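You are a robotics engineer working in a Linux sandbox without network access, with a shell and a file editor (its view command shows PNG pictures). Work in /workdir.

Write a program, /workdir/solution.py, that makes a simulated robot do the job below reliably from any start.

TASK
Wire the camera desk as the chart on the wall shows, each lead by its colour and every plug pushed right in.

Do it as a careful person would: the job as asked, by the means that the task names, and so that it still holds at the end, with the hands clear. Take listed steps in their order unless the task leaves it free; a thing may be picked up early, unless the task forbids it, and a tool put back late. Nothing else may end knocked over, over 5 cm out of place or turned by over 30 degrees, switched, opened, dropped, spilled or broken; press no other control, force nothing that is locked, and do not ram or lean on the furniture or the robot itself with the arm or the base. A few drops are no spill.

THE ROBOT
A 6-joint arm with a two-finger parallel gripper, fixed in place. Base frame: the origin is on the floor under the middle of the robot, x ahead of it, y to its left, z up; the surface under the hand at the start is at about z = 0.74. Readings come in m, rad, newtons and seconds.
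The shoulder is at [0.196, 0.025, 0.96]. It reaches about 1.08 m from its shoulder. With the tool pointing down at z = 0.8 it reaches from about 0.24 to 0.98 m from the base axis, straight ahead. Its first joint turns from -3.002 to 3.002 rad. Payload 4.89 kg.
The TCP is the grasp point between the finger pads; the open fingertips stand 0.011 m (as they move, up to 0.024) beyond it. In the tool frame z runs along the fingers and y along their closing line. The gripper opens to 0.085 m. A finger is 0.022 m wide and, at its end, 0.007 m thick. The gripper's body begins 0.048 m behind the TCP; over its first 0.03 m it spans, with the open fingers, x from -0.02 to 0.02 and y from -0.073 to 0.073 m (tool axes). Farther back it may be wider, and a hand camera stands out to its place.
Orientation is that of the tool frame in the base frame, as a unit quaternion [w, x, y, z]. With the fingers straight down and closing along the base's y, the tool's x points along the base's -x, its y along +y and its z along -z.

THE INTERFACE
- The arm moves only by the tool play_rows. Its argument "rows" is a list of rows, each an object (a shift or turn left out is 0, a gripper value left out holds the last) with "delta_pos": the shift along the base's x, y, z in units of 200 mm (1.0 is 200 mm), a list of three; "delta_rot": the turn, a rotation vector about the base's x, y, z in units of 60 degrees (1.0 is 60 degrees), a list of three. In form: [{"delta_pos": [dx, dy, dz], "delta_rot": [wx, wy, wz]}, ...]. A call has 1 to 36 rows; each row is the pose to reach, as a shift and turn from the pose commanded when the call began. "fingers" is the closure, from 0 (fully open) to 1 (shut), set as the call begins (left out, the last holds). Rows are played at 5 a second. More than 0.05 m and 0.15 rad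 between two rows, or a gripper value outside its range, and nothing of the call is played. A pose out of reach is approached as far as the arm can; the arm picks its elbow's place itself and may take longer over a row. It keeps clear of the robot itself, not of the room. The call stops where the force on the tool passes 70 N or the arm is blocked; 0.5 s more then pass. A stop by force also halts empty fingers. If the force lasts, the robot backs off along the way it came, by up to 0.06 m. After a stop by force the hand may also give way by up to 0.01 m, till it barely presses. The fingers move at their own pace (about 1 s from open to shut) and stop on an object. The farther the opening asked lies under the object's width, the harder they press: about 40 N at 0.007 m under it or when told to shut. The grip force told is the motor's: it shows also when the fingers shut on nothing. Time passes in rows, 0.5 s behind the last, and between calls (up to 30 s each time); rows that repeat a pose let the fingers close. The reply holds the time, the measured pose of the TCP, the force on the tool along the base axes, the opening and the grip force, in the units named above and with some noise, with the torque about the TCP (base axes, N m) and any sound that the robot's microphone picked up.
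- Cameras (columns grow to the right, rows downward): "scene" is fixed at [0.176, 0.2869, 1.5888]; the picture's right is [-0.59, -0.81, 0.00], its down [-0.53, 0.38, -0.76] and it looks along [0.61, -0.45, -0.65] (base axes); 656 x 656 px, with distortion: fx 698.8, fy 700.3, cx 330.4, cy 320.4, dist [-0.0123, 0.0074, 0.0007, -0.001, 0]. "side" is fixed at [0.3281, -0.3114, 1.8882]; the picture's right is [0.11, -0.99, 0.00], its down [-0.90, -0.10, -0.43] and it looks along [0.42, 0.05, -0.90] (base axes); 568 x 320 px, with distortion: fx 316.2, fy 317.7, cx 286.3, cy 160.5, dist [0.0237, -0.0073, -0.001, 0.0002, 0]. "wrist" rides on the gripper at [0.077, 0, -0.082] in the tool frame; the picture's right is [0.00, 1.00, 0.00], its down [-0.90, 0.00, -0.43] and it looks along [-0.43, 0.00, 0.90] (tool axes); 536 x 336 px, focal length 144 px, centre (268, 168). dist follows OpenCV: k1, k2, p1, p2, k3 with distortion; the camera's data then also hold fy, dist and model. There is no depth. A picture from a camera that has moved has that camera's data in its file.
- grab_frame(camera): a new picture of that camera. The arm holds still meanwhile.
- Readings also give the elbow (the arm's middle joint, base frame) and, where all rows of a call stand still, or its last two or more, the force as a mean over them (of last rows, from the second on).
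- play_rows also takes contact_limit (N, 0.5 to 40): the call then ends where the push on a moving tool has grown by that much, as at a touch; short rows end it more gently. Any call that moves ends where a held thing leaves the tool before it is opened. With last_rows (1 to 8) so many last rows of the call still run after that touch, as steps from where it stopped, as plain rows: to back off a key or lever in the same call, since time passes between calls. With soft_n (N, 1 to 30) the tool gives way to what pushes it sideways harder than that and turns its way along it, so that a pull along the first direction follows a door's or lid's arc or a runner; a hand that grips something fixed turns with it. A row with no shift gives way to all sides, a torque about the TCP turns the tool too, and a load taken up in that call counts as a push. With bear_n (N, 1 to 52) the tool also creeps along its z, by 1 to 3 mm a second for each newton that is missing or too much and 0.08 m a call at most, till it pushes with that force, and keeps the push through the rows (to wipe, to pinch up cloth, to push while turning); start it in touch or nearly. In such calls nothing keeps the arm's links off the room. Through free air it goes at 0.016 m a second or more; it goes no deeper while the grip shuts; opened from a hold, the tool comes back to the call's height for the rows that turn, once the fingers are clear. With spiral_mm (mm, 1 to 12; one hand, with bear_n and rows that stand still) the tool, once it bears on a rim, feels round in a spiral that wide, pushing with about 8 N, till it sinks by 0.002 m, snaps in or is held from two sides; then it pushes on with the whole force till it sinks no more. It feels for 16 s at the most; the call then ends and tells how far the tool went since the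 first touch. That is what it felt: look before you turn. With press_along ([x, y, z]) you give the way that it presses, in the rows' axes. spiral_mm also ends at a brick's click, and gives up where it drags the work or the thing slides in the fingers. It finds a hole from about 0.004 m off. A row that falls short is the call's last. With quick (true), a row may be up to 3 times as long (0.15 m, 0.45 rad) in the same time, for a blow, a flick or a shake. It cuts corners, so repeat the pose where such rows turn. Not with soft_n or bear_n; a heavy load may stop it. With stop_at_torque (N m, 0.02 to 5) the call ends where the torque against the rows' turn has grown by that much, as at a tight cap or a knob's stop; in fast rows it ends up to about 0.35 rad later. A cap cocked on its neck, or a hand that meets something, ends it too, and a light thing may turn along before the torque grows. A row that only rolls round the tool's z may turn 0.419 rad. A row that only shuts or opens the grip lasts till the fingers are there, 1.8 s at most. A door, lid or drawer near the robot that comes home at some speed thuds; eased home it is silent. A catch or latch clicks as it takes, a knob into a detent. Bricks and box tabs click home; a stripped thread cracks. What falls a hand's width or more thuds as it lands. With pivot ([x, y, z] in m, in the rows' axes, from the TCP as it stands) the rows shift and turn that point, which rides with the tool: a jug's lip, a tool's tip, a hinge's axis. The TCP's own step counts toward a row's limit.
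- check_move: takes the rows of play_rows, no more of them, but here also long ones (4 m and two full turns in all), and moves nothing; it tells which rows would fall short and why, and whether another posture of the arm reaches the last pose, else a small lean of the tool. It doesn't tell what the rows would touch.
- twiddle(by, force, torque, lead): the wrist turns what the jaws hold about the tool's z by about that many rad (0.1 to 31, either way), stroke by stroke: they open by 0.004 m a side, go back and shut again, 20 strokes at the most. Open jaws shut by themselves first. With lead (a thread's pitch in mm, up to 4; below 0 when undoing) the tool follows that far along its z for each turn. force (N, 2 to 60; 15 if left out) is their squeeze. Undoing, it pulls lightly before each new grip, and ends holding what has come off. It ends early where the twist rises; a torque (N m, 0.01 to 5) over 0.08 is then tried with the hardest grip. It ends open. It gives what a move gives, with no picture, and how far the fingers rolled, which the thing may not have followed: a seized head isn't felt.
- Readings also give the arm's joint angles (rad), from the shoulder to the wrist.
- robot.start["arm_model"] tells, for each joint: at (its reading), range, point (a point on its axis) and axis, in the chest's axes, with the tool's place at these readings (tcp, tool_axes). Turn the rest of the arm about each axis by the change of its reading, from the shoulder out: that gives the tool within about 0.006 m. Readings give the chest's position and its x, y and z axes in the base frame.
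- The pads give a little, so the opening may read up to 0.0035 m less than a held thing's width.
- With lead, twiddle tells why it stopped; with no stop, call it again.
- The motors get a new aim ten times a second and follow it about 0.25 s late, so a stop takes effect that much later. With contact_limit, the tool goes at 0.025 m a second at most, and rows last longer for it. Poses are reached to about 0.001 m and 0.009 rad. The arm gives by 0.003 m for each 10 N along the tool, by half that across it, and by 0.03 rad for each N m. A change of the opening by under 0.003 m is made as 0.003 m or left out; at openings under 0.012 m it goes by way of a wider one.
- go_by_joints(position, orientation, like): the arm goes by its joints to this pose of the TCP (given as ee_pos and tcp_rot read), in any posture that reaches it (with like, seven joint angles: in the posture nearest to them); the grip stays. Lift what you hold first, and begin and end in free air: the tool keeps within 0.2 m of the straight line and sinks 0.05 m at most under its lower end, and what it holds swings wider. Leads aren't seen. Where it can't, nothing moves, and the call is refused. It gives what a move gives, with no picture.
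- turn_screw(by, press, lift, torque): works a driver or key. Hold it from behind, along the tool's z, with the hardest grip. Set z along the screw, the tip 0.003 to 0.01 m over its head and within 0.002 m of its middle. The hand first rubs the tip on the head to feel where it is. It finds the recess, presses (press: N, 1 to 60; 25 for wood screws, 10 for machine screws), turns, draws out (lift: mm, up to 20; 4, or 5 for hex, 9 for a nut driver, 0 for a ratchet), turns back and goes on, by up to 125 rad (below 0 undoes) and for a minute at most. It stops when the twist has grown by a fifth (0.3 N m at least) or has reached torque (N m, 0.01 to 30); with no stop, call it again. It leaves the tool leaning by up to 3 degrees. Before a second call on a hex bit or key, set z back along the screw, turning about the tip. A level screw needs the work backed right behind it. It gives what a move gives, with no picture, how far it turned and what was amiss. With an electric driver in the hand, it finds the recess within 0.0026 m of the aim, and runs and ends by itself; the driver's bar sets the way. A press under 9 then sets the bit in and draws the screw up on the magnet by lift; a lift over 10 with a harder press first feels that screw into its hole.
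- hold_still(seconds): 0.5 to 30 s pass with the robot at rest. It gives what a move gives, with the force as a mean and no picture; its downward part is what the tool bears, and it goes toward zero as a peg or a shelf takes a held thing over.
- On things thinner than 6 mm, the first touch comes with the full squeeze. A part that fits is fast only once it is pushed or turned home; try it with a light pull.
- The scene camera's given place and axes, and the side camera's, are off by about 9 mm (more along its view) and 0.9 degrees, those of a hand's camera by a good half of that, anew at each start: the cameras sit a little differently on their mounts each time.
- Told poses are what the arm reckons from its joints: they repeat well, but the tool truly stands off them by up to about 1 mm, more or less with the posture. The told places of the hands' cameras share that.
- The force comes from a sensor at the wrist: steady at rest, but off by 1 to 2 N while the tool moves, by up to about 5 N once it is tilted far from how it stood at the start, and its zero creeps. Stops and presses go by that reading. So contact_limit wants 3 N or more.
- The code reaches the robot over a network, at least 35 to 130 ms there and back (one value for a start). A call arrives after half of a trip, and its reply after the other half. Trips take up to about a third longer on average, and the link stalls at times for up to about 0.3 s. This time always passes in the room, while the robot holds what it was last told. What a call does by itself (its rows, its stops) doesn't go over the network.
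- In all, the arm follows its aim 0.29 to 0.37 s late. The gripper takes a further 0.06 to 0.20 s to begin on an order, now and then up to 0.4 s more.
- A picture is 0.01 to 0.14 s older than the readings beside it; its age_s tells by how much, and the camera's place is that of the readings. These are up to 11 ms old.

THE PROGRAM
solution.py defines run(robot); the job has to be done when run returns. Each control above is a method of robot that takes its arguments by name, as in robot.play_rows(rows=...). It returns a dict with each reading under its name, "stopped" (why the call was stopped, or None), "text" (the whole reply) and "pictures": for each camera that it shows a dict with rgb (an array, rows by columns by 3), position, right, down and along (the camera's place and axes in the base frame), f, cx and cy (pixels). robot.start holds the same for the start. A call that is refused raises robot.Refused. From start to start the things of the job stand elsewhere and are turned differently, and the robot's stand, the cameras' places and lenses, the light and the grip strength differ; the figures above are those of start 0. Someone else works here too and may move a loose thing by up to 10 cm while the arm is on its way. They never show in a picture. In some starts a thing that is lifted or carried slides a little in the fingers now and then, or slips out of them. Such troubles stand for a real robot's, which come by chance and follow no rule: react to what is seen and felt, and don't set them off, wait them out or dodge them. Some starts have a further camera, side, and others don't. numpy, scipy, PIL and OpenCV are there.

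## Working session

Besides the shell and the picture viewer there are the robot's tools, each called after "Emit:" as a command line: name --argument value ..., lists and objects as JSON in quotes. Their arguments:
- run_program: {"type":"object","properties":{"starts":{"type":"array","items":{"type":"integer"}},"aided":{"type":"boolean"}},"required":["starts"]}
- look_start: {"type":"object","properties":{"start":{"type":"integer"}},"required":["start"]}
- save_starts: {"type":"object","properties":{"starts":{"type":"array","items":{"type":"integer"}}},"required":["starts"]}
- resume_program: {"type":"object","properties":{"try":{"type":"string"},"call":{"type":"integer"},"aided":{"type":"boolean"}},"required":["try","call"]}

Start 0 reads:
clock: 0.0
ee_pos: [0.2774, -0.4413, 1.0497]
tcp_rot: [0.0, 0.0, 1.0, 0.0]
ft_force: [0.0, 0.0, 0.0]
wrist_torque: [0.0, 0.0, 0.0]
finger_gap: 0.0852
finger_force: 0.1
joint angles: [-1.389, -0.017, 0.0, 1.827, 1.812, 1.571, -1.388]
elbow: [0.066, 0.0092, 1.3851]
chest position: [-0.0001, -0.0001, 0.9601]
chest axes: [[1.0, -0.0002, 0.0], [0.0002, 1.0, 0.0], [0.0, 0.0, 1.0]]
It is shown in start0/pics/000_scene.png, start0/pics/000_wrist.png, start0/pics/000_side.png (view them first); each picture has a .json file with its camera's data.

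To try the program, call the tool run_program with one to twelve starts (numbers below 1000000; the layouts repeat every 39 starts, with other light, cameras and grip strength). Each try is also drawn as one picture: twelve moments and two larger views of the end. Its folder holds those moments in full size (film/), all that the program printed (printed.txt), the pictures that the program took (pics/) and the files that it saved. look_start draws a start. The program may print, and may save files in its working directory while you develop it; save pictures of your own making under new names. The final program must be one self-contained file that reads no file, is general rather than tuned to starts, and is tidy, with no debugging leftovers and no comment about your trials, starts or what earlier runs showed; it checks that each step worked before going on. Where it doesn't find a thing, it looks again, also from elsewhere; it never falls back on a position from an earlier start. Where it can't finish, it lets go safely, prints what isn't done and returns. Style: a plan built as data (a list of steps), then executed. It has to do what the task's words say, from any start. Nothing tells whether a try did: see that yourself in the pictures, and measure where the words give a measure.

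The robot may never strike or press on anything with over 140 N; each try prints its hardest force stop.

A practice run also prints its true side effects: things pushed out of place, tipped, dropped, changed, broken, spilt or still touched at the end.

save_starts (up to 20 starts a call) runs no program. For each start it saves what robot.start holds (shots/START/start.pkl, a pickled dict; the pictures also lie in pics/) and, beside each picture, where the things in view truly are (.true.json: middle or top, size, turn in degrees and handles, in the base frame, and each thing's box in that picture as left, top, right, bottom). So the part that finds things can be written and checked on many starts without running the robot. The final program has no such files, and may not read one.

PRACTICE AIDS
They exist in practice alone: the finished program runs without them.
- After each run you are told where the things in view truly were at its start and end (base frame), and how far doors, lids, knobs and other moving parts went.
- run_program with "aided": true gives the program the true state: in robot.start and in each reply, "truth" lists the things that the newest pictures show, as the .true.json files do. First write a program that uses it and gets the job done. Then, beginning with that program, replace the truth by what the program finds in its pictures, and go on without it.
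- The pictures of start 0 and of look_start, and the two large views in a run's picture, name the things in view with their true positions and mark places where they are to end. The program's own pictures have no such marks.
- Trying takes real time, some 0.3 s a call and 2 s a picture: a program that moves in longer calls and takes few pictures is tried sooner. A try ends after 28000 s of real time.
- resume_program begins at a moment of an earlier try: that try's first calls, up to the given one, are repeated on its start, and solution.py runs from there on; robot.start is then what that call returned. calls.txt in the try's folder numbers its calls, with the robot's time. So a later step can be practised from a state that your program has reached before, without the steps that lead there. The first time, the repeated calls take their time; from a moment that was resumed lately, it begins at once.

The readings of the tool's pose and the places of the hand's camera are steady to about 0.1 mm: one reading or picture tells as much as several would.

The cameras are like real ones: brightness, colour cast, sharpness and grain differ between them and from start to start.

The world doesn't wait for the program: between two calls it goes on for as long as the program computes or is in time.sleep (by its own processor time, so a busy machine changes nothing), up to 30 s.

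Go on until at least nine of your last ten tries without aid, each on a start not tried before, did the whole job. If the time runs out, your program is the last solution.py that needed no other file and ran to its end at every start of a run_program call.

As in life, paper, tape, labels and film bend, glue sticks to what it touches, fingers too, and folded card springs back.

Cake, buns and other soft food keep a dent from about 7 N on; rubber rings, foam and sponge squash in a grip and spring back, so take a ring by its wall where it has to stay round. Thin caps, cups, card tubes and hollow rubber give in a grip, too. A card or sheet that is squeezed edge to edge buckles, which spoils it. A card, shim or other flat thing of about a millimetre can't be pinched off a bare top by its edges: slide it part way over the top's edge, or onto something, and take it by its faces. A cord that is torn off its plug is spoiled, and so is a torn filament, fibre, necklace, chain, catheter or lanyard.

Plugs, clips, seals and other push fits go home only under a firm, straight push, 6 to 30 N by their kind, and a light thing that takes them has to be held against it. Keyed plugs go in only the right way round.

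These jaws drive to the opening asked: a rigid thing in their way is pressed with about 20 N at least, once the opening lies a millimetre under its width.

```bash
cd /workdir; ls -laR . | head -50; for f in start0/pics/*.json; do echo $f; cat $f; echo; done; nproc; free -g; python3 -c "import cv2, scipy, numpy; print(cv2.__version__, scipy.__version__, numpy.__version__)"; python3 --version; pip list 2>/dev/null
```

```text
.:
total 16
drwxr-xr-x  4 agent agent 4096 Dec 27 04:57 .
drwxr-xr-x 22 root  root  4096 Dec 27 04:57 ..
drwxr-xr-x  2 agent agent 4096 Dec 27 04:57 pics
drwxr-xr-x  3 agent agent 4096 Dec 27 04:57 start0

./pics:
total 8
drwxr-xr-x 2 agent agent 4096 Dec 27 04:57 .
drwxr-xr-x 4 agent agent 4096 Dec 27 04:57 ..

./start0:
total 12
drwxr-xr-x 3 agent agent 4096 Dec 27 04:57 .
drwxr-xr-x 4 agent agent 4096 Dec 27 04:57 ..
drwxr-xr-x 2 agent agent 4096 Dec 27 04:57 pics

./start0/pics:
total 1120
drwxr-xr-x 2 agent agent   4096 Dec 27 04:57 .
drwxr-xr-x 3 agent agent   4096 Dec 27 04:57 ..
-rw-r--r-- 1 agent agent    274 Jan  1  1970 000_scene.json
-rw-r--r-- 1 agent agent 626197 Jan  1  1970 000_scene.png
-rw-r--r-- 1 agent agent    274 Jan  1  1970 000_side.json
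-rw-r--r-- 1 agent agent 244465 Jan  1  1970 000_side.png
-rw-r--r-- 1 agent agent    194 Jan  1  1970 000_wrist.json
-rw-r--r-- 1 agent agent 253892 Jan  1  1970 000_wrist.png
start0/pics/000_scene.json
{"position": [0.176, 0.2869, 1.5888], "right": [-0.5874, -0.8093, 0.0], "down": [-0.5282, 0.3833, -0.7577], "along": [0.6132, -0.445, -0.6526], "f": 698.8, "cx": 330.4, "cy": 320.4, "fy": 700.3, "dist": [-0.0123, 0.0074, 0.0007, -0.001, 0], "model": "radial", "age_s": 0.09}
start0/pics/000_side.json
{"position": [0.3281, -0.3114, 1.8882], "right": [0.114, -0.9935, 0.0], "down": [-0.8981, -0.103, -0.4275], "along": [0.4247, 0.0487, -0.904], "f": 316.2, "cx": 286.3, "cy": 160.5, "fy": 317.7, "dist": [0.0237, -0.0073, -0.001, 0.0002, 0], "model": "radial", "age_s": 0.113}
start0/pics/000_wrist.json
{"position": [0.2006, -0.4413, 1.132], "right": [0.0017, 1.0, 0.0002], "down": [0.9033, -0.0016, 0.429], "along": [0.429, -0.0005, -0.9033], "f": 144.1, "cx": 268.0, "cy": 168.0, "age_s": 0.044}
2
               total        used        free      shared  buff/cache   available
Mem:               3           0           3           0           0           3
Swap:              0           0           0
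4.12.0 1.16.1 2.3.5
Python 3.13.15
```

View /workdir/start0/pics/000_scene.png

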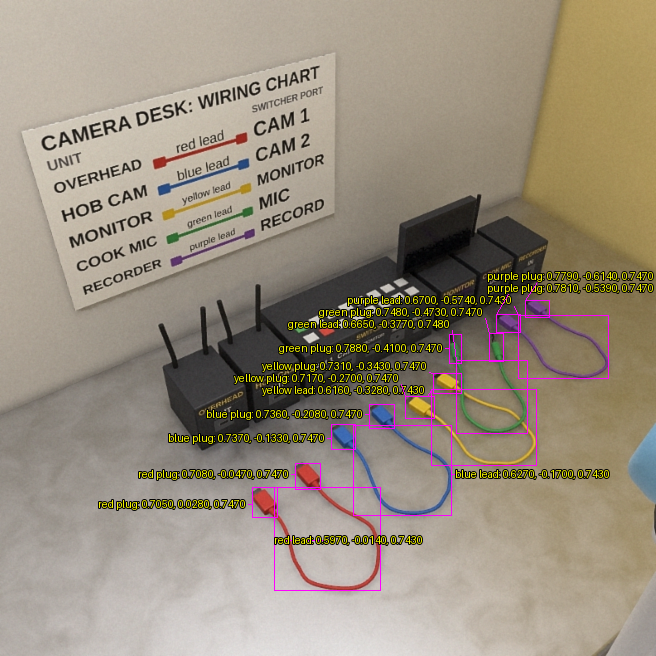

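View /workdir/start0/pics/000_wrist.png

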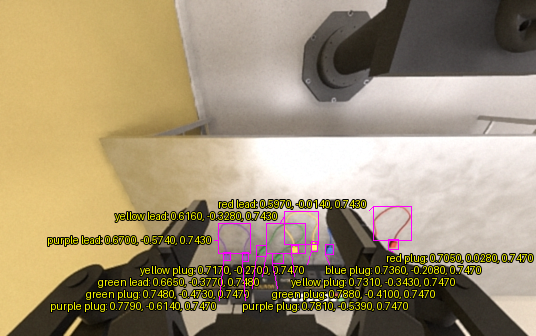

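View /workdir/start0/pics/000_side.png

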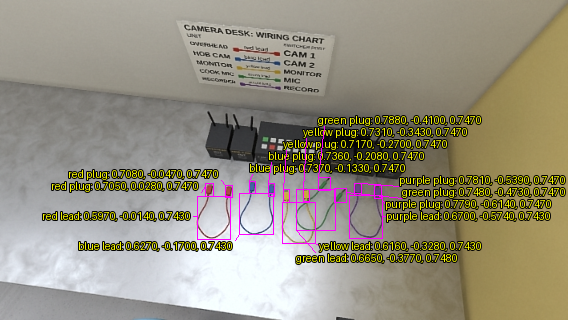

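Emit:
save_starts --starts '[0,1,2,3,4,5,6,7,8,9,10,11,12,13,14,15,16,17,18,19]'

```text
shots/0: start.pkl, pics/000_scene.true.json, pics/000_wrist.true.json, pics/000_side.true.json
shots/1: start.pkl, pics/000_scene.true.json, pics/000_wrist.true.json, pics/000_side.true.json
shots/2: start.pkl, pics/000_scene.true.json, pics/000_wrist.true.json, pics/000_side.true.json
shots/3: start.pkl, pics/000_scene.true.json, pics/000_wrist.true.json, pics/000_side.true.json
shots/4: start.pkl, pics/000_scene.true.json, pics/000_wrist.true.json, pics/000_side.true.json
shots/5: start.pkl, pics/000_scene.true.json, pics/000_wrist.true.json, pics/000_side.true.json
shots/6: start.pkl, pics/000_scene.true.json, pics/000_wrist.true.json, pics/000_side.true.json
shots/7: start.pkl, pics/000_scene.true.json, pics/000_wrist.true.json, pics/000_side.true.json
shots/8: start.pkl, pics/000_scene.true.json, pics/000_wrist.true.json, pics/000_side.true.json
shots/9: start.pkl, pics/000_scene.true.json, pics/000_wrist.true.json, pics/000_side.true.json
shots/10: start.pkl, pics/000_scene.true.json, pics/000_wrist.true.json, pics/000_side.true.json
shots/11: start.pkl, pics/000_scene.true.json, pics/000_wrist.true.json, pics/000_side.true.json
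shots/12: start.pkl, pics/000_scene.true.json, pics/000_wrist.true.json, pics/000_side.true.json
shots/13: start.pkl, pics/000_scene.true.json, pics/000_wrist.true.json, pics/000_side.true.json
shots/14: start.pkl, pics/000_scene.true.json, pics/000_wrist.true.json, pics/000_side.true.json
shots/15: start.pkl, pics/000_scene.true.json, pics/000_wrist.true.json, pics/000_side.true.json
shots/16: start.pkl, pics/000_scene.true.json, pics/000_wrist.true.json, pics/000_side.true.json
shots/17: start.pkl, pics/000_scene.true.json, pics/000_wrist.true.json, pics/000_side.true.json
shots/18: start.pkl, pics/000_scene.true.json, pics/000_wrist.true.json, pics/000_side.true.json
shots/19: start.pkl, pics/000_scene.true.json, pics/000_wrist.true.json, pics/000_side.true.json
```

Emit:
save_starts --starts '[20,21,22,23,24,25,26,27,28,29,30,31,32,33,34,35,36,37,38]'

```text
shots/20: start.pkl, pics/000_scene.true.json, pics/000_wrist.true.json, pics/000_side.true.json
shots/21: start.pkl, pics/000_scene.true.json, pics/000_wrist.true.json, pics/000_side.true.json
shots/22: start.pkl, pics/000_scene.true.json, pics/000_wrist.true.json, pics/000_side.true.json
shots/23: start.pkl, pics/000_scene.true.json, pics/000_wrist.true.json, pics/000_side.true.json
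shots/24: start.pkl, pics/000_scene.true.json, pics/000_wrist.true.json, pics/000_side.true.json
shots/25: start.pkl, pics/000_scene.true.json, pics/000_wrist.true.json, pics/000_side.true.json
shots/26: start.pkl, pics/000_scene.true.json, pics/000_wrist.true.json, pics/000_side.true.json
shots/27: start.pkl, pics/000_scene.true.json, pics/000_wrist.true.json, pics/000_side.true.json
shots/28: start.pkl, pics/000_scene.true.json, pics/000_wrist.true.json, pics/000_side.true.json
shots/29: start.pkl, pics/000_scene.true.json, pics/000_wrist.true.json, pics/000_side.true.json
shots/30: start.pkl, pics/000_scene.true.json, pics/000_wrist.true.json, pics/000_side.true.json
shots/31: start.pkl, pics/000_scene.true.json, pics/000_wrist.true.json, pics/000_side.true.json
shots/32: start.pkl, pics/000_scene.true.json, pics/000_wrist.true.json, pics/000_side.true.json
shots/33: start.pkl, pics/000_scene.true.json, pics/000_wrist.true.json, pics/000_side.true.json
shots/34: start.pkl, pics/000_scene.true.json, pics/000_wrist.true.json, pics/000_side.true.json
shots/35: start.pkl, pics/000_scene.true.json, pics/000_wrist.true.json, pics/000_side.true.json
shots/36: start.pkl, pics/000_scene.true.json, pics/000_wrist.true.json, pics/000_side.true.json
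shots/37: start.pkl, pics/000_scene.true.json, pics/000_wrist.true.json, pics/000_side.true.json
shots/38: start.pkl, pics/000_scene.true.json, pics/000_wrist.true.json, pics/000_side.true.json
```

```bash
cd /workdir; ls -R shots/0 shots/1; cat shots/0/pics/000_scene.true.json; python3 -c "
import pickle
d=pickle.load(open('shots/0/start.pkl','rb'))
for k,v in d.items():
    if k=='pictures':
        for c,p in v.items():
            print(c,{a:(b.shape if hasattr(b,'shape') else b) for a,b in p.items()})
    else: print(k,v)
"
```

```text
shots/0:
pics
start.pkl

shots/0/pics:
000_scene.json
000_scene.png
000_scene.true.json
000_side.json
000_side.png
000_side.true.json
000_wrist.json
000_wrist.png
000_wrist.true.json

shots/1:
pics
start.pkl

shots/1/pics:
000_scene.json
000_scene.png
000_scene.true.json
000_side.json
000_side.png
000_side.true.json
000_wrist.json
000_wrist.png
000_wrist.true.json
{"time_s": 0.0, "things": [{"name": "red lead", "centre": [0.597, -0.014, 0.743], "corners": [[0.684, -0.048, 0.747], [0.682, 0.027, 0.747], [0.547, 0.021, 0.743], [0.549, -0.053, 0.743]], "top_z": 0.747, "box": [274, 487, 380, 590]}, {"name": "red plug", "centre": [0.705, 0.028, 0.747], "size": [0.021, 0.014, 0.051], "yaw": -88.0, "tilt": 90, "foot_top_z": [0.74, 0.754], "box": [252, 487, 277, 517]}, {"name": "red plug", "centre": [0.708, -0.047, 0.747], "size": [0.021, 0.014, 0.051], "yaw": -88.0, "tilt": 90, "foot_top_z": [0.74, 0.754], "box": [295, 463, 320, 489]}, {"name": "blue lead", "centre": [0.627, -0.17, 0.743], "corners": [[0.713, -0.208, 0.747], [0.713, -0.133, 0.747], [0.584, -0.122, 0.742], [0.59, -0.219, 0.742]], "top_z": 0.747, "box": [353, 425, 451, 515]}, {"name": "blue plug", "centre": [0.737, -0.133, 0.747], "size": [0.021, 0.014, 0.051], "yaw": -90.0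, "tilt": 90, "foot_top_z": [0.74, 0.754], "box": [331, 424, 355, 449]}, {"name": "blue plug", "centre": [0.736, -0.208, 0.747], "size": [0.021, 0.014, 0.051], "yaw": -90.0, "tilt": 90, "foot_top_z": [0.74, 0.754], "box": [369, 404, 394, 428]}, {"name": "yellow lead", "centre": [0.616, -0.328, 0.743], "corners": [[0.708, -0.348, 0.747], [0.694, -0.274, 0.747], [0.557, -0.307, 0.742], [0.568, -0.374, 0.743]], "top_z": 0.747, "box": [431, 389, 536, 465]}, {"name": "yellow plug", "centre": [0.717, -0.27, 0.747], "size": [0.021, 0.014, 0.051], "yaw": -79.0, "tilt": 90, "foot_top_z": [0.74, 0.754], "box": [405, 396, 434, 418]}, {"name": "yellow plug", "centre": [0.731, -0.343, 0.747], "size": [0.021, 0.014, 0.051], "yaw": -79.0, "tilt": 90, "foot_top_z": [0.74, 0.754], "box": [433, 373, 461, 393]}, {"name": "green lead", "centre": [0.665, -0.377, 0.748], "corners": [[0.76, -0.392, 0.747], [0.643, -0.316, 0.75], [0.602, -0.38, 0.747], [0.719, -0.454, 0.747]], "top_z": 0.753, "box": [456, 360, 527, 433]}, {"name": "green plug", "centre": [0.788, -0.41, 0.747], "size": [0.014, 0.014, 0.072], "yaw": -123.0, "tilt": 90, "foot_top_z": [0.74, 0.754], "box": [449, 334, 461, 363]}, {"name": "green plug", "centre": [0.748, -0.473, 0.747], "size": [0.014, 0.014, 0.072], "yaw": -123.0, "tilt": 90, "foot_top_z": [0.739, 0.755], "box": [489, 333, 503, 361]}, {"name": "purple lead", "centre": [0.67, -0.574, 0.743], "corners": [[0.757, -0.539, 0.747], [0.617, -0.541, 0.742], [0.613, -0.609, 0.742], [0.756, -0.614, 0.747]], "top_z": 0.747, "box": [518, 315, 608, 378]}, {"name": "purple plug", "centre": [0.781, -0.539, 0.747], "size": [0.021, 0.014, 0.051], "yaw": -91.0, "tilt": 90, "foot_top_z": [0.74, 0.754], "box": [496, 314, 520, 332]}, {"name": "purple plug", "centre": [0.779, -0.614, 0.747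], "size": [0.021, 0.014, 0.051], "yaw": -91.0, "tilt": 90, "foot_top_z": [0.74, 0.754], "box": [525, 300, 549, 317]}]}stopped None
text clock: 0.0
ee_pos: [0.2774, -0.4413, 1.0497]
tcp_rot: [0.0, 0.0, 1.0, 0.0]
ft_force: [0.0, 0.0, 0.0]
wrist_torque: [0.0, 0.0, 0.0]
finger_gap: 0.0852
finger_force: 0.1
joint angles: [-1.389, -0.017, 0.0, 1.827, 1.812, 1.571, -1.388]
elbow: [0.066, 0.0092, 1.3851]
chest position: [-0.0001, -0.0001, 0.9601]
chest axes: [[1.0, -0.0002, 0.0], [0.0002, 1.0, 0.0], [0.0, 0.0, 1.0]]
clock 0.0
ee_pos [0.2774, -0.4413, 1.0497]
tcp_rot [0.0, 0.0, 1.0, 0.0]
ft_force [0.0, 0.0, 0.0]
wrist_torque [0.0, 0.0, 0.0]
finger_gap 0.0852
finger_force 0.1
joint angles [-1.389, -0.017, 0.0, 1.827, 1.812, 1.571, -1.388]
elbow [0.066, 0.0092, 1.3851]
chest position [-0.0001, -0.0001, 0.9601]
chest axes [[1.0, -0.0002, 0.0], [0.0002, 1.0, 0.0], [0.0, 0.0, 1.0]]
scene {'position': (3,), 'right': (3,), 'down': (3,), 'along': (3,), 'f': 698.8, 'cx': 330.4, 'cy': 320.4, 'fy': 700.3, 'dist': (5,), 'model': 'radial', 'age_s': 0.09, 'rgb': (656, 656, 3)}
wrist {'position': (3,), 'right': (3,), 'down': (3,), 'along': (3,), 'f': 144.1, 'cx': 268.0, 'cy': 168.0, 'age_s': 0.044, 'rgb': (336, 536, 3)}
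side {'position': (3,), 'right': (3,), 'down': (3,), 'along': (3,), 'f': 316.2, 'cx': 286.3, 'cy': 160.5, 'fy': 317.7, 'dist': (5,), 'model': 'radial', 'age_s': 0.113, 'rgb': (320, 568, 3)}
arm_model {'at': [-1.38893, -0.01763, 0.0, 1.82806, 1.81095, 1.57149, -1.38841], 'range': [[-2.96706, 2.96706], [-1.65806, 1.95477], [0.0, 0.0], [0.03491, 2.86234], [-1.15192, 4.76475], [-2.96706, 2.96706], [-3.05433, 3.05433]], 'point': [[0.06, 0.0, 0.0], [0.1957, 0.025, 0.0], [0.1957, 0.025, 0.0], [0.0655, 0.0086, 0.4249], [0.1344, -0.3659, 0.3319], [0.2593, -0.3429, 0.3319], [0.2774, -0.4413, 0.232]], 'axis': [[0.0, 0.0, 1.0], [0.9835, 0.1809, 0.0], [0.0, 0.0, 0.0], [0.9835, 0.1809, 0.0], [-0.9835, -0.1809, 0.0], [-0.1809, 0.9835, -0.0005], [-0.0005, -0.0006, -1.0]], 'slides': [False, False, False, False, False, False, False], 'tcp': [0.2773, -0.4414, 0.0899], 'tool_axes': [[-1.0, 0.0005, 0.0005], [0.0005, 1.0, -0.0006], [-0.0005, -0.0006, -1.0]]}
```

```bash
cd /workdir; mkdir -p dev; cat > dev/mont.py <<'E'
import pickle,cv2,numpy as np,sys
def load(s): return pickle.load(open(f'/workdir/shots/{s}/start.pkl','rb'))
if __name__=='__main__':
    for g in range(0,39,6):
        ims=[]
        for s in range(g,g+6):
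            if s>38: ims.append(np.zeros((656,656,3),np.uint8)); continue
            im=load(s)['pictures']['scene']['rgb'][:,:,::-1].copy()
            im=cv2.resize(im,(656,656))
            cv2.putText(im,str(s),(10,30),0,1,(0,0,255),2)
            ims.append(im)
        cv2.imwrite(f'dev/m{g}.png',np.vstack([np.hstack(ims[:3]),np.hstack(ims[3:])]))
    for s in range(39):
        d=load(s)
        print(s,d['ee_pos'],[(c,p['rgb'].shape[:2],np.round(p['position'],2).tolist(),p['f']) for c,p in d['pictures'].items()])
E
python3 dev/mont.py; python3 -c "
import cv2
im=cv2.imread('shots/0/pics/000_scene.png')
cv2.imwrite('dev/a.png',cv2.resize(im[170:600,140:620],None,fx=3,fy=3,interpolation=cv2.INTER_CUBIC))"
```

```text
0 [0.2774, -0.4413, 1.0497] [('scene', (656, 656), [0.18, 0.29, 1.59], 698.8), ('wrist', (336, 536), [0.2, -0.44, 1.13], 144.1), ('side', (320, 568), [0.33, -0.31, 1.89], 316.2)]
1 [0.4027, -0.3735, 1.0431] [('scene', (656, 656), [0.26, 0.05, 1.74], 598.9), ('wrist', (336, 536), [0.33, -0.37, 1.13], 144.1), ('side', (320, 568), [0.24, -0.35, 2.2], 420.6)]
2 [0.5598, -0.0311, 1.0355] [('scene', (656, 656), [0.72, 0.5, 1.48], 478.7), ('wrist', (336, 536), [0.48, -0.03, 1.12], 144.1), ('side', (320, 568), [0.54, -0.41, 2.24], 350.6)]
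3 [0.5388, -0.2298, 1.1095] [('scene', (656, 656), [0.37, 0.6, 1.87], 704.4), ('wrist', (336, 536), [0.46, -0.23, 1.19], 144.1), ('side', (320, 568), [0.59, -0.46, 1.87], 271.7)]
4 [0.5506, -0.1038, 1.1146] [('scene', (656, 656), [0.32, 0.42, 1.56], 494.9), ('wrist', (336, 536), [0.47, -0.1, 1.2], 144.1), ('side', (320, 568), [0.67, -0.18, 1.92], 250.2)]
5 [0.4244, -0.4794, 1.0916] [('scene', (656, 656), [0.4, 0.49, 1.46], 492.3), ('wrist', (336, 536), [0.35, -0.48, 1.17], 144.1), ('side', (320, 568), [0.52, -0.07, 1.87], 269.4)]
6 [0.3776, -0.2852, 1.0416] [('scene', (656, 656), [0.05, 0.4, 1.41], 661.5), ('wrist', (336, 536), [0.3, -0.28, 1.12], 144.1), ('side', (320, 568), [0.3, 0.06, 2.19], 389.7)]
7 [0.5918, -0.1877, 1.0753] [('scene', (656, 656), [0.6, 0.46, 1.59], 501.9), ('wrist', (336, 536), [0.52, -0.19, 1.16], 144.1), ('side', (320, 568), [0.13, 0.51, 1.14], 422.2)]
8 [0.4278, 0.1963, 1.1177] [('scene', (656, 656), [0.28, 0.85, 1.6], 746.9), ('wrist', (336, 536), [0.35, 0.2, 1.2], 144.1), ('side', (320, 568), [0.07, 0.47, 1.15], 422.2)]
9 [0.2814, -0.3754, 1.0975] [('scene', (656, 656), [0.3, 0.44, 1.55], 495.9), ('wrist', (336, 536), [0.2, -0.38, 1.18], 144.1), ('side', (320, 568), [0.48, -0.24, 1.9], 266.5)]
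10 [0.4505, -0.4599, 1.0938] [('scene', (656, 656), [0.54, 0.55, 1.58], 491.3), ('wrist', (336, 536), [0.37, -0.46, 1.18], 144.1), ('side', (320, 568), [0.62, -0.36, 1.86], 273.3)]
11 [0.5395, 0.2132, 1.1088] [('scene', (656, 656), [0.6, -0.76, 1.71], 552.6), ('wrist', (336, 536), [0.46, 0.21, 1.19], 144.1), ('side', (320, 568), [0.58, 0.09, 1.82], 396.1)]
12 [0.5327, 0.1744, 1.0272] [('scene', (656, 656), [-0.16, 0.79, 1.14], 747.4), ('wrist', (336, 536), [0.46, 0.17, 1.11], 144.1), ('side', (320, 568), [0.6, 0.19, 1.84], 393.4)]
13 [0.5522, -0.0963, 1.1052] [('scene', (656, 656), [0.38, -0.78, 1.72], 603.0), ('wrist', (336, 536), [0.48, -0.1, 1.19], 144.1), ('side', (320, 568), [0.49, -0.47, 2.23], 354.4)]
14 [0.4591, -0.1443, 1.0815] [('scene', (656, 656), [0.43, 0.51, 1.55], 490.9), ('wrist', (336, 536), [0.38, -0.14, 1.16], 144.1), ('side', (320, 568), [0.42, -0.07, 1.85], 278.4)]
15 [0.5589, 0.1764, 1.0764] [('scene', (656, 656), [-0.13, 0.76, 1.12], 744.1), ('wrist', (336, 536), [0.48, 0.18, 1.16], 144.1), ('side', (320, 568), [0.59, -0.12, 1.89], 289.9)]
16 [0.3189, -0.4202, 1.0872] [('scene', (656, 656), [0.21, -0.74, 1.63], 724.9), ('wrist', (336, 536), [0.24, -0.42, 1.17], 144.1), ('side', (320, 568), [0.39, 0.52, 1.49], 352.1)]
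17 [0.287, -0.3481, 1.0322] [('scene', (656, 656), [0.24, 0.55, 1.42], 519.1), ('wrist', (336, 536), [0.21, -0.35, 1.11], 144.1), ('side', (320, 568), [0.43, -0.46, 1.87], 274.4)]
18 [0.554, -0.0849, 1.1143] [('scene', (656, 656), [-0.22, 0.97, 1.74], 877.3), ('wrist', (336, 536), [0.48, -0.08, 1.2], 144.1), ('side', (320, 568), [0.21, 0.46, 1.39], 376.8)]
19 [0.3882, -0.4076, 1.0224] [('scene', (656, 656), [0.31, 0.22, 1.69], 489.7), ('wrist', (336, 536), [0.31, -0.41, 1.1], 144.1), ('side', (320, 568), [0.49, -0.38, 1.9], 266.8)]
20 [0.4344, -0.3555, 1.0922] [('scene', (656, 656), [-0.05, 0.72, 1.58], 797.3), ('wrist', (336, 536), [0.36, -0.36, 1.17], 144.1), ('side', (320, 568), [0.5, -0.11, 1.89], 290.4)]
21 [0.3173, -0.3127, 1.1064] [('scene', (656, 656), [0.33, 0.13, 1.73], 579.1), ('wrist', (336, 536), [0.24, -0.31, 1.19], 144.1), ('side', (320, 568), [0.17, 0.45, 1.19], 422.2)]
22 [0.2166, 0.486, 1.0228] [('scene', (656, 656), [-0.43, -0.0, 1.15], 626.2), ('wrist', (336, 536), [0.14, 0.49, 1.1], 144.1), ('side', (320, 568), [0.25, 0.47, 1.92], 295.1)]
23 [0.5045, -0.3098, 1.0541] [('scene', (656, 656), [0.09, 0.38, 1.27], 592.4), ('wrist', (336, 536), [0.43, -0.31, 1.14], 144.1), ('side', (320, 568), [0.58, -0.27, 1.9], 250.2)]
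24 [0.3285, -0.4156, 1.0274] [('scene', (656, 656), [0.06, 0.65, 1.57], 877.3), ('wrist', (336, 536), [0.25, -0.42, 1.11], 144.1), ('side', (320, 568), [0.39, -0.63, 1.83], 277.9)]
25 [0.4477, 0.224, 1.0386] [('scene', (656, 656), [-0.4, 0.86, 1.8], 877.3), ('wrist', (336, 536), [0.37, 0.22, 1.12], 144.1), ('side', (320, 568), [0.44, -0.39, 1.86], 255.2)]
26 [0.3552, -0.3513, 1.03] [('scene', (656, 656), [0.21, 0.23, 1.65], 510.6), ('wrist', (336, 536), [0.28, -0.35, 1.11], 144.1), ('side', (320, 568), [0.28, -0.38, 1.83], 263.0)]
27 [0.249, -0.468, 1.0568] [('scene', (656, 656), [0.09, 0.51, 1.15], 627.0), ('wrist', (336, 536), [0.17, -0.47, 1.14], 144.1), ('side', (320, 568), [0.36, -0.16, 1.91], 309.6)]
28 [0.2583, -0.3543, 1.1219] [('scene', (656, 656), [0.26, 0.44, 1.6], 523.1), ('wrist', (336, 536), [0.18, -0.35, 1.2], 144.1), ('side', (320, 568), [0.44, -0.08, 1.93], 293.9)]
29 [0.2777, -0.3396, 1.0887] [('scene', (656, 656), [0.18, 0.74, 1.7], 799.9), ('wrist', (336, 536), [0.2, -0.34, 1.17], 144.1), ('side', (320, 568), [0.47, -0.2, 1.9], 286.3)]
30 [0.5357, 0.0592, 1.1071] [('scene', (656, 656), [0.27, -0.83, 1.67], 611.2), ('wrist', (336, 536), [0.46, 0.06, 1.19], 144.1), ('side', (320, 568), [0.55, -0.32, 1.89], 249.9)]
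31 [0.3776, -0.4513, 1.0409] [('scene', (656, 656), [0.1, 0.5, 1.09], 622.9), ('wrist', (336, 536), [0.3, -0.45, 1.12], 144.1), ('side', (320, 568), [0.35, -0.44, 1.83], 295.0)]
32 [0.4246, -0.4501, 1.0598] [('scene', (656, 656), [0.17, 0.36, 1.48], 563.7), ('wrist', (336, 536), [0.35, -0.45, 1.14], 144.1), ('side', (320, 568), [0.56, 0.0, 1.86], 274.2)]
33 [0.5468, 0.2782, 1.0558] [('scene', (656, 656), [-0.12, 0.78, 1.12], 746.2), ('wrist', (336, 536), [0.47, 0.28, 1.14], 144.1), ('side', (320, 568), [0.41, -0.06, 1.8], 276.9)]
34 [0.4036, -0.1629, 1.1021] [('scene', (656, 656), [0.14, 0.39, 1.4], 508.9), ('wrist', (336, 536), [0.33, -0.16, 1.18], 144.1), ('side', (320, 568), [0.54, -0.25, 1.9], 254.7)]
35 [0.5025, 0.1326, 1.1074] [('scene', (656, 656), [-0.12, 0.89, 1.85], 877.3), ('wrist', (336, 536), [0.43, 0.13, 1.19], 144.1), ('side', (320, 568), [0.27, -0.49, 2.15], 343.2)]
36 [0.4317, -0.3044, 1.1055] [('scene', (656, 656), [0.1, 0.44, 1.14], 620.3), ('wrist', (336, 536), [0.36, -0.3, 1.19], 144.1), ('side', (320, 568), [0.35, -0.36, 1.85], 272.6)]
37 [0.505, -0.1746, 1.0381] [('scene', (656, 656), [0.63, 0.37, 1.64], 505.0), ('wrist', (336, 536), [0.43, -0.17, 1.12], 144.1), ('side', (320, 568), [0.15, 0.51, 1.12], 422.2)]
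38 [0.4529, -0.187, 1.0745] [('scene', (656, 656), [0.42, 0.49, 2.02], 754.7), ('wrist', (336, 536), [0.38, -0.19, 1.16], 144.1), ('side', (320, 568), [0.18, 0.48, 1.33], 384.5)]
```

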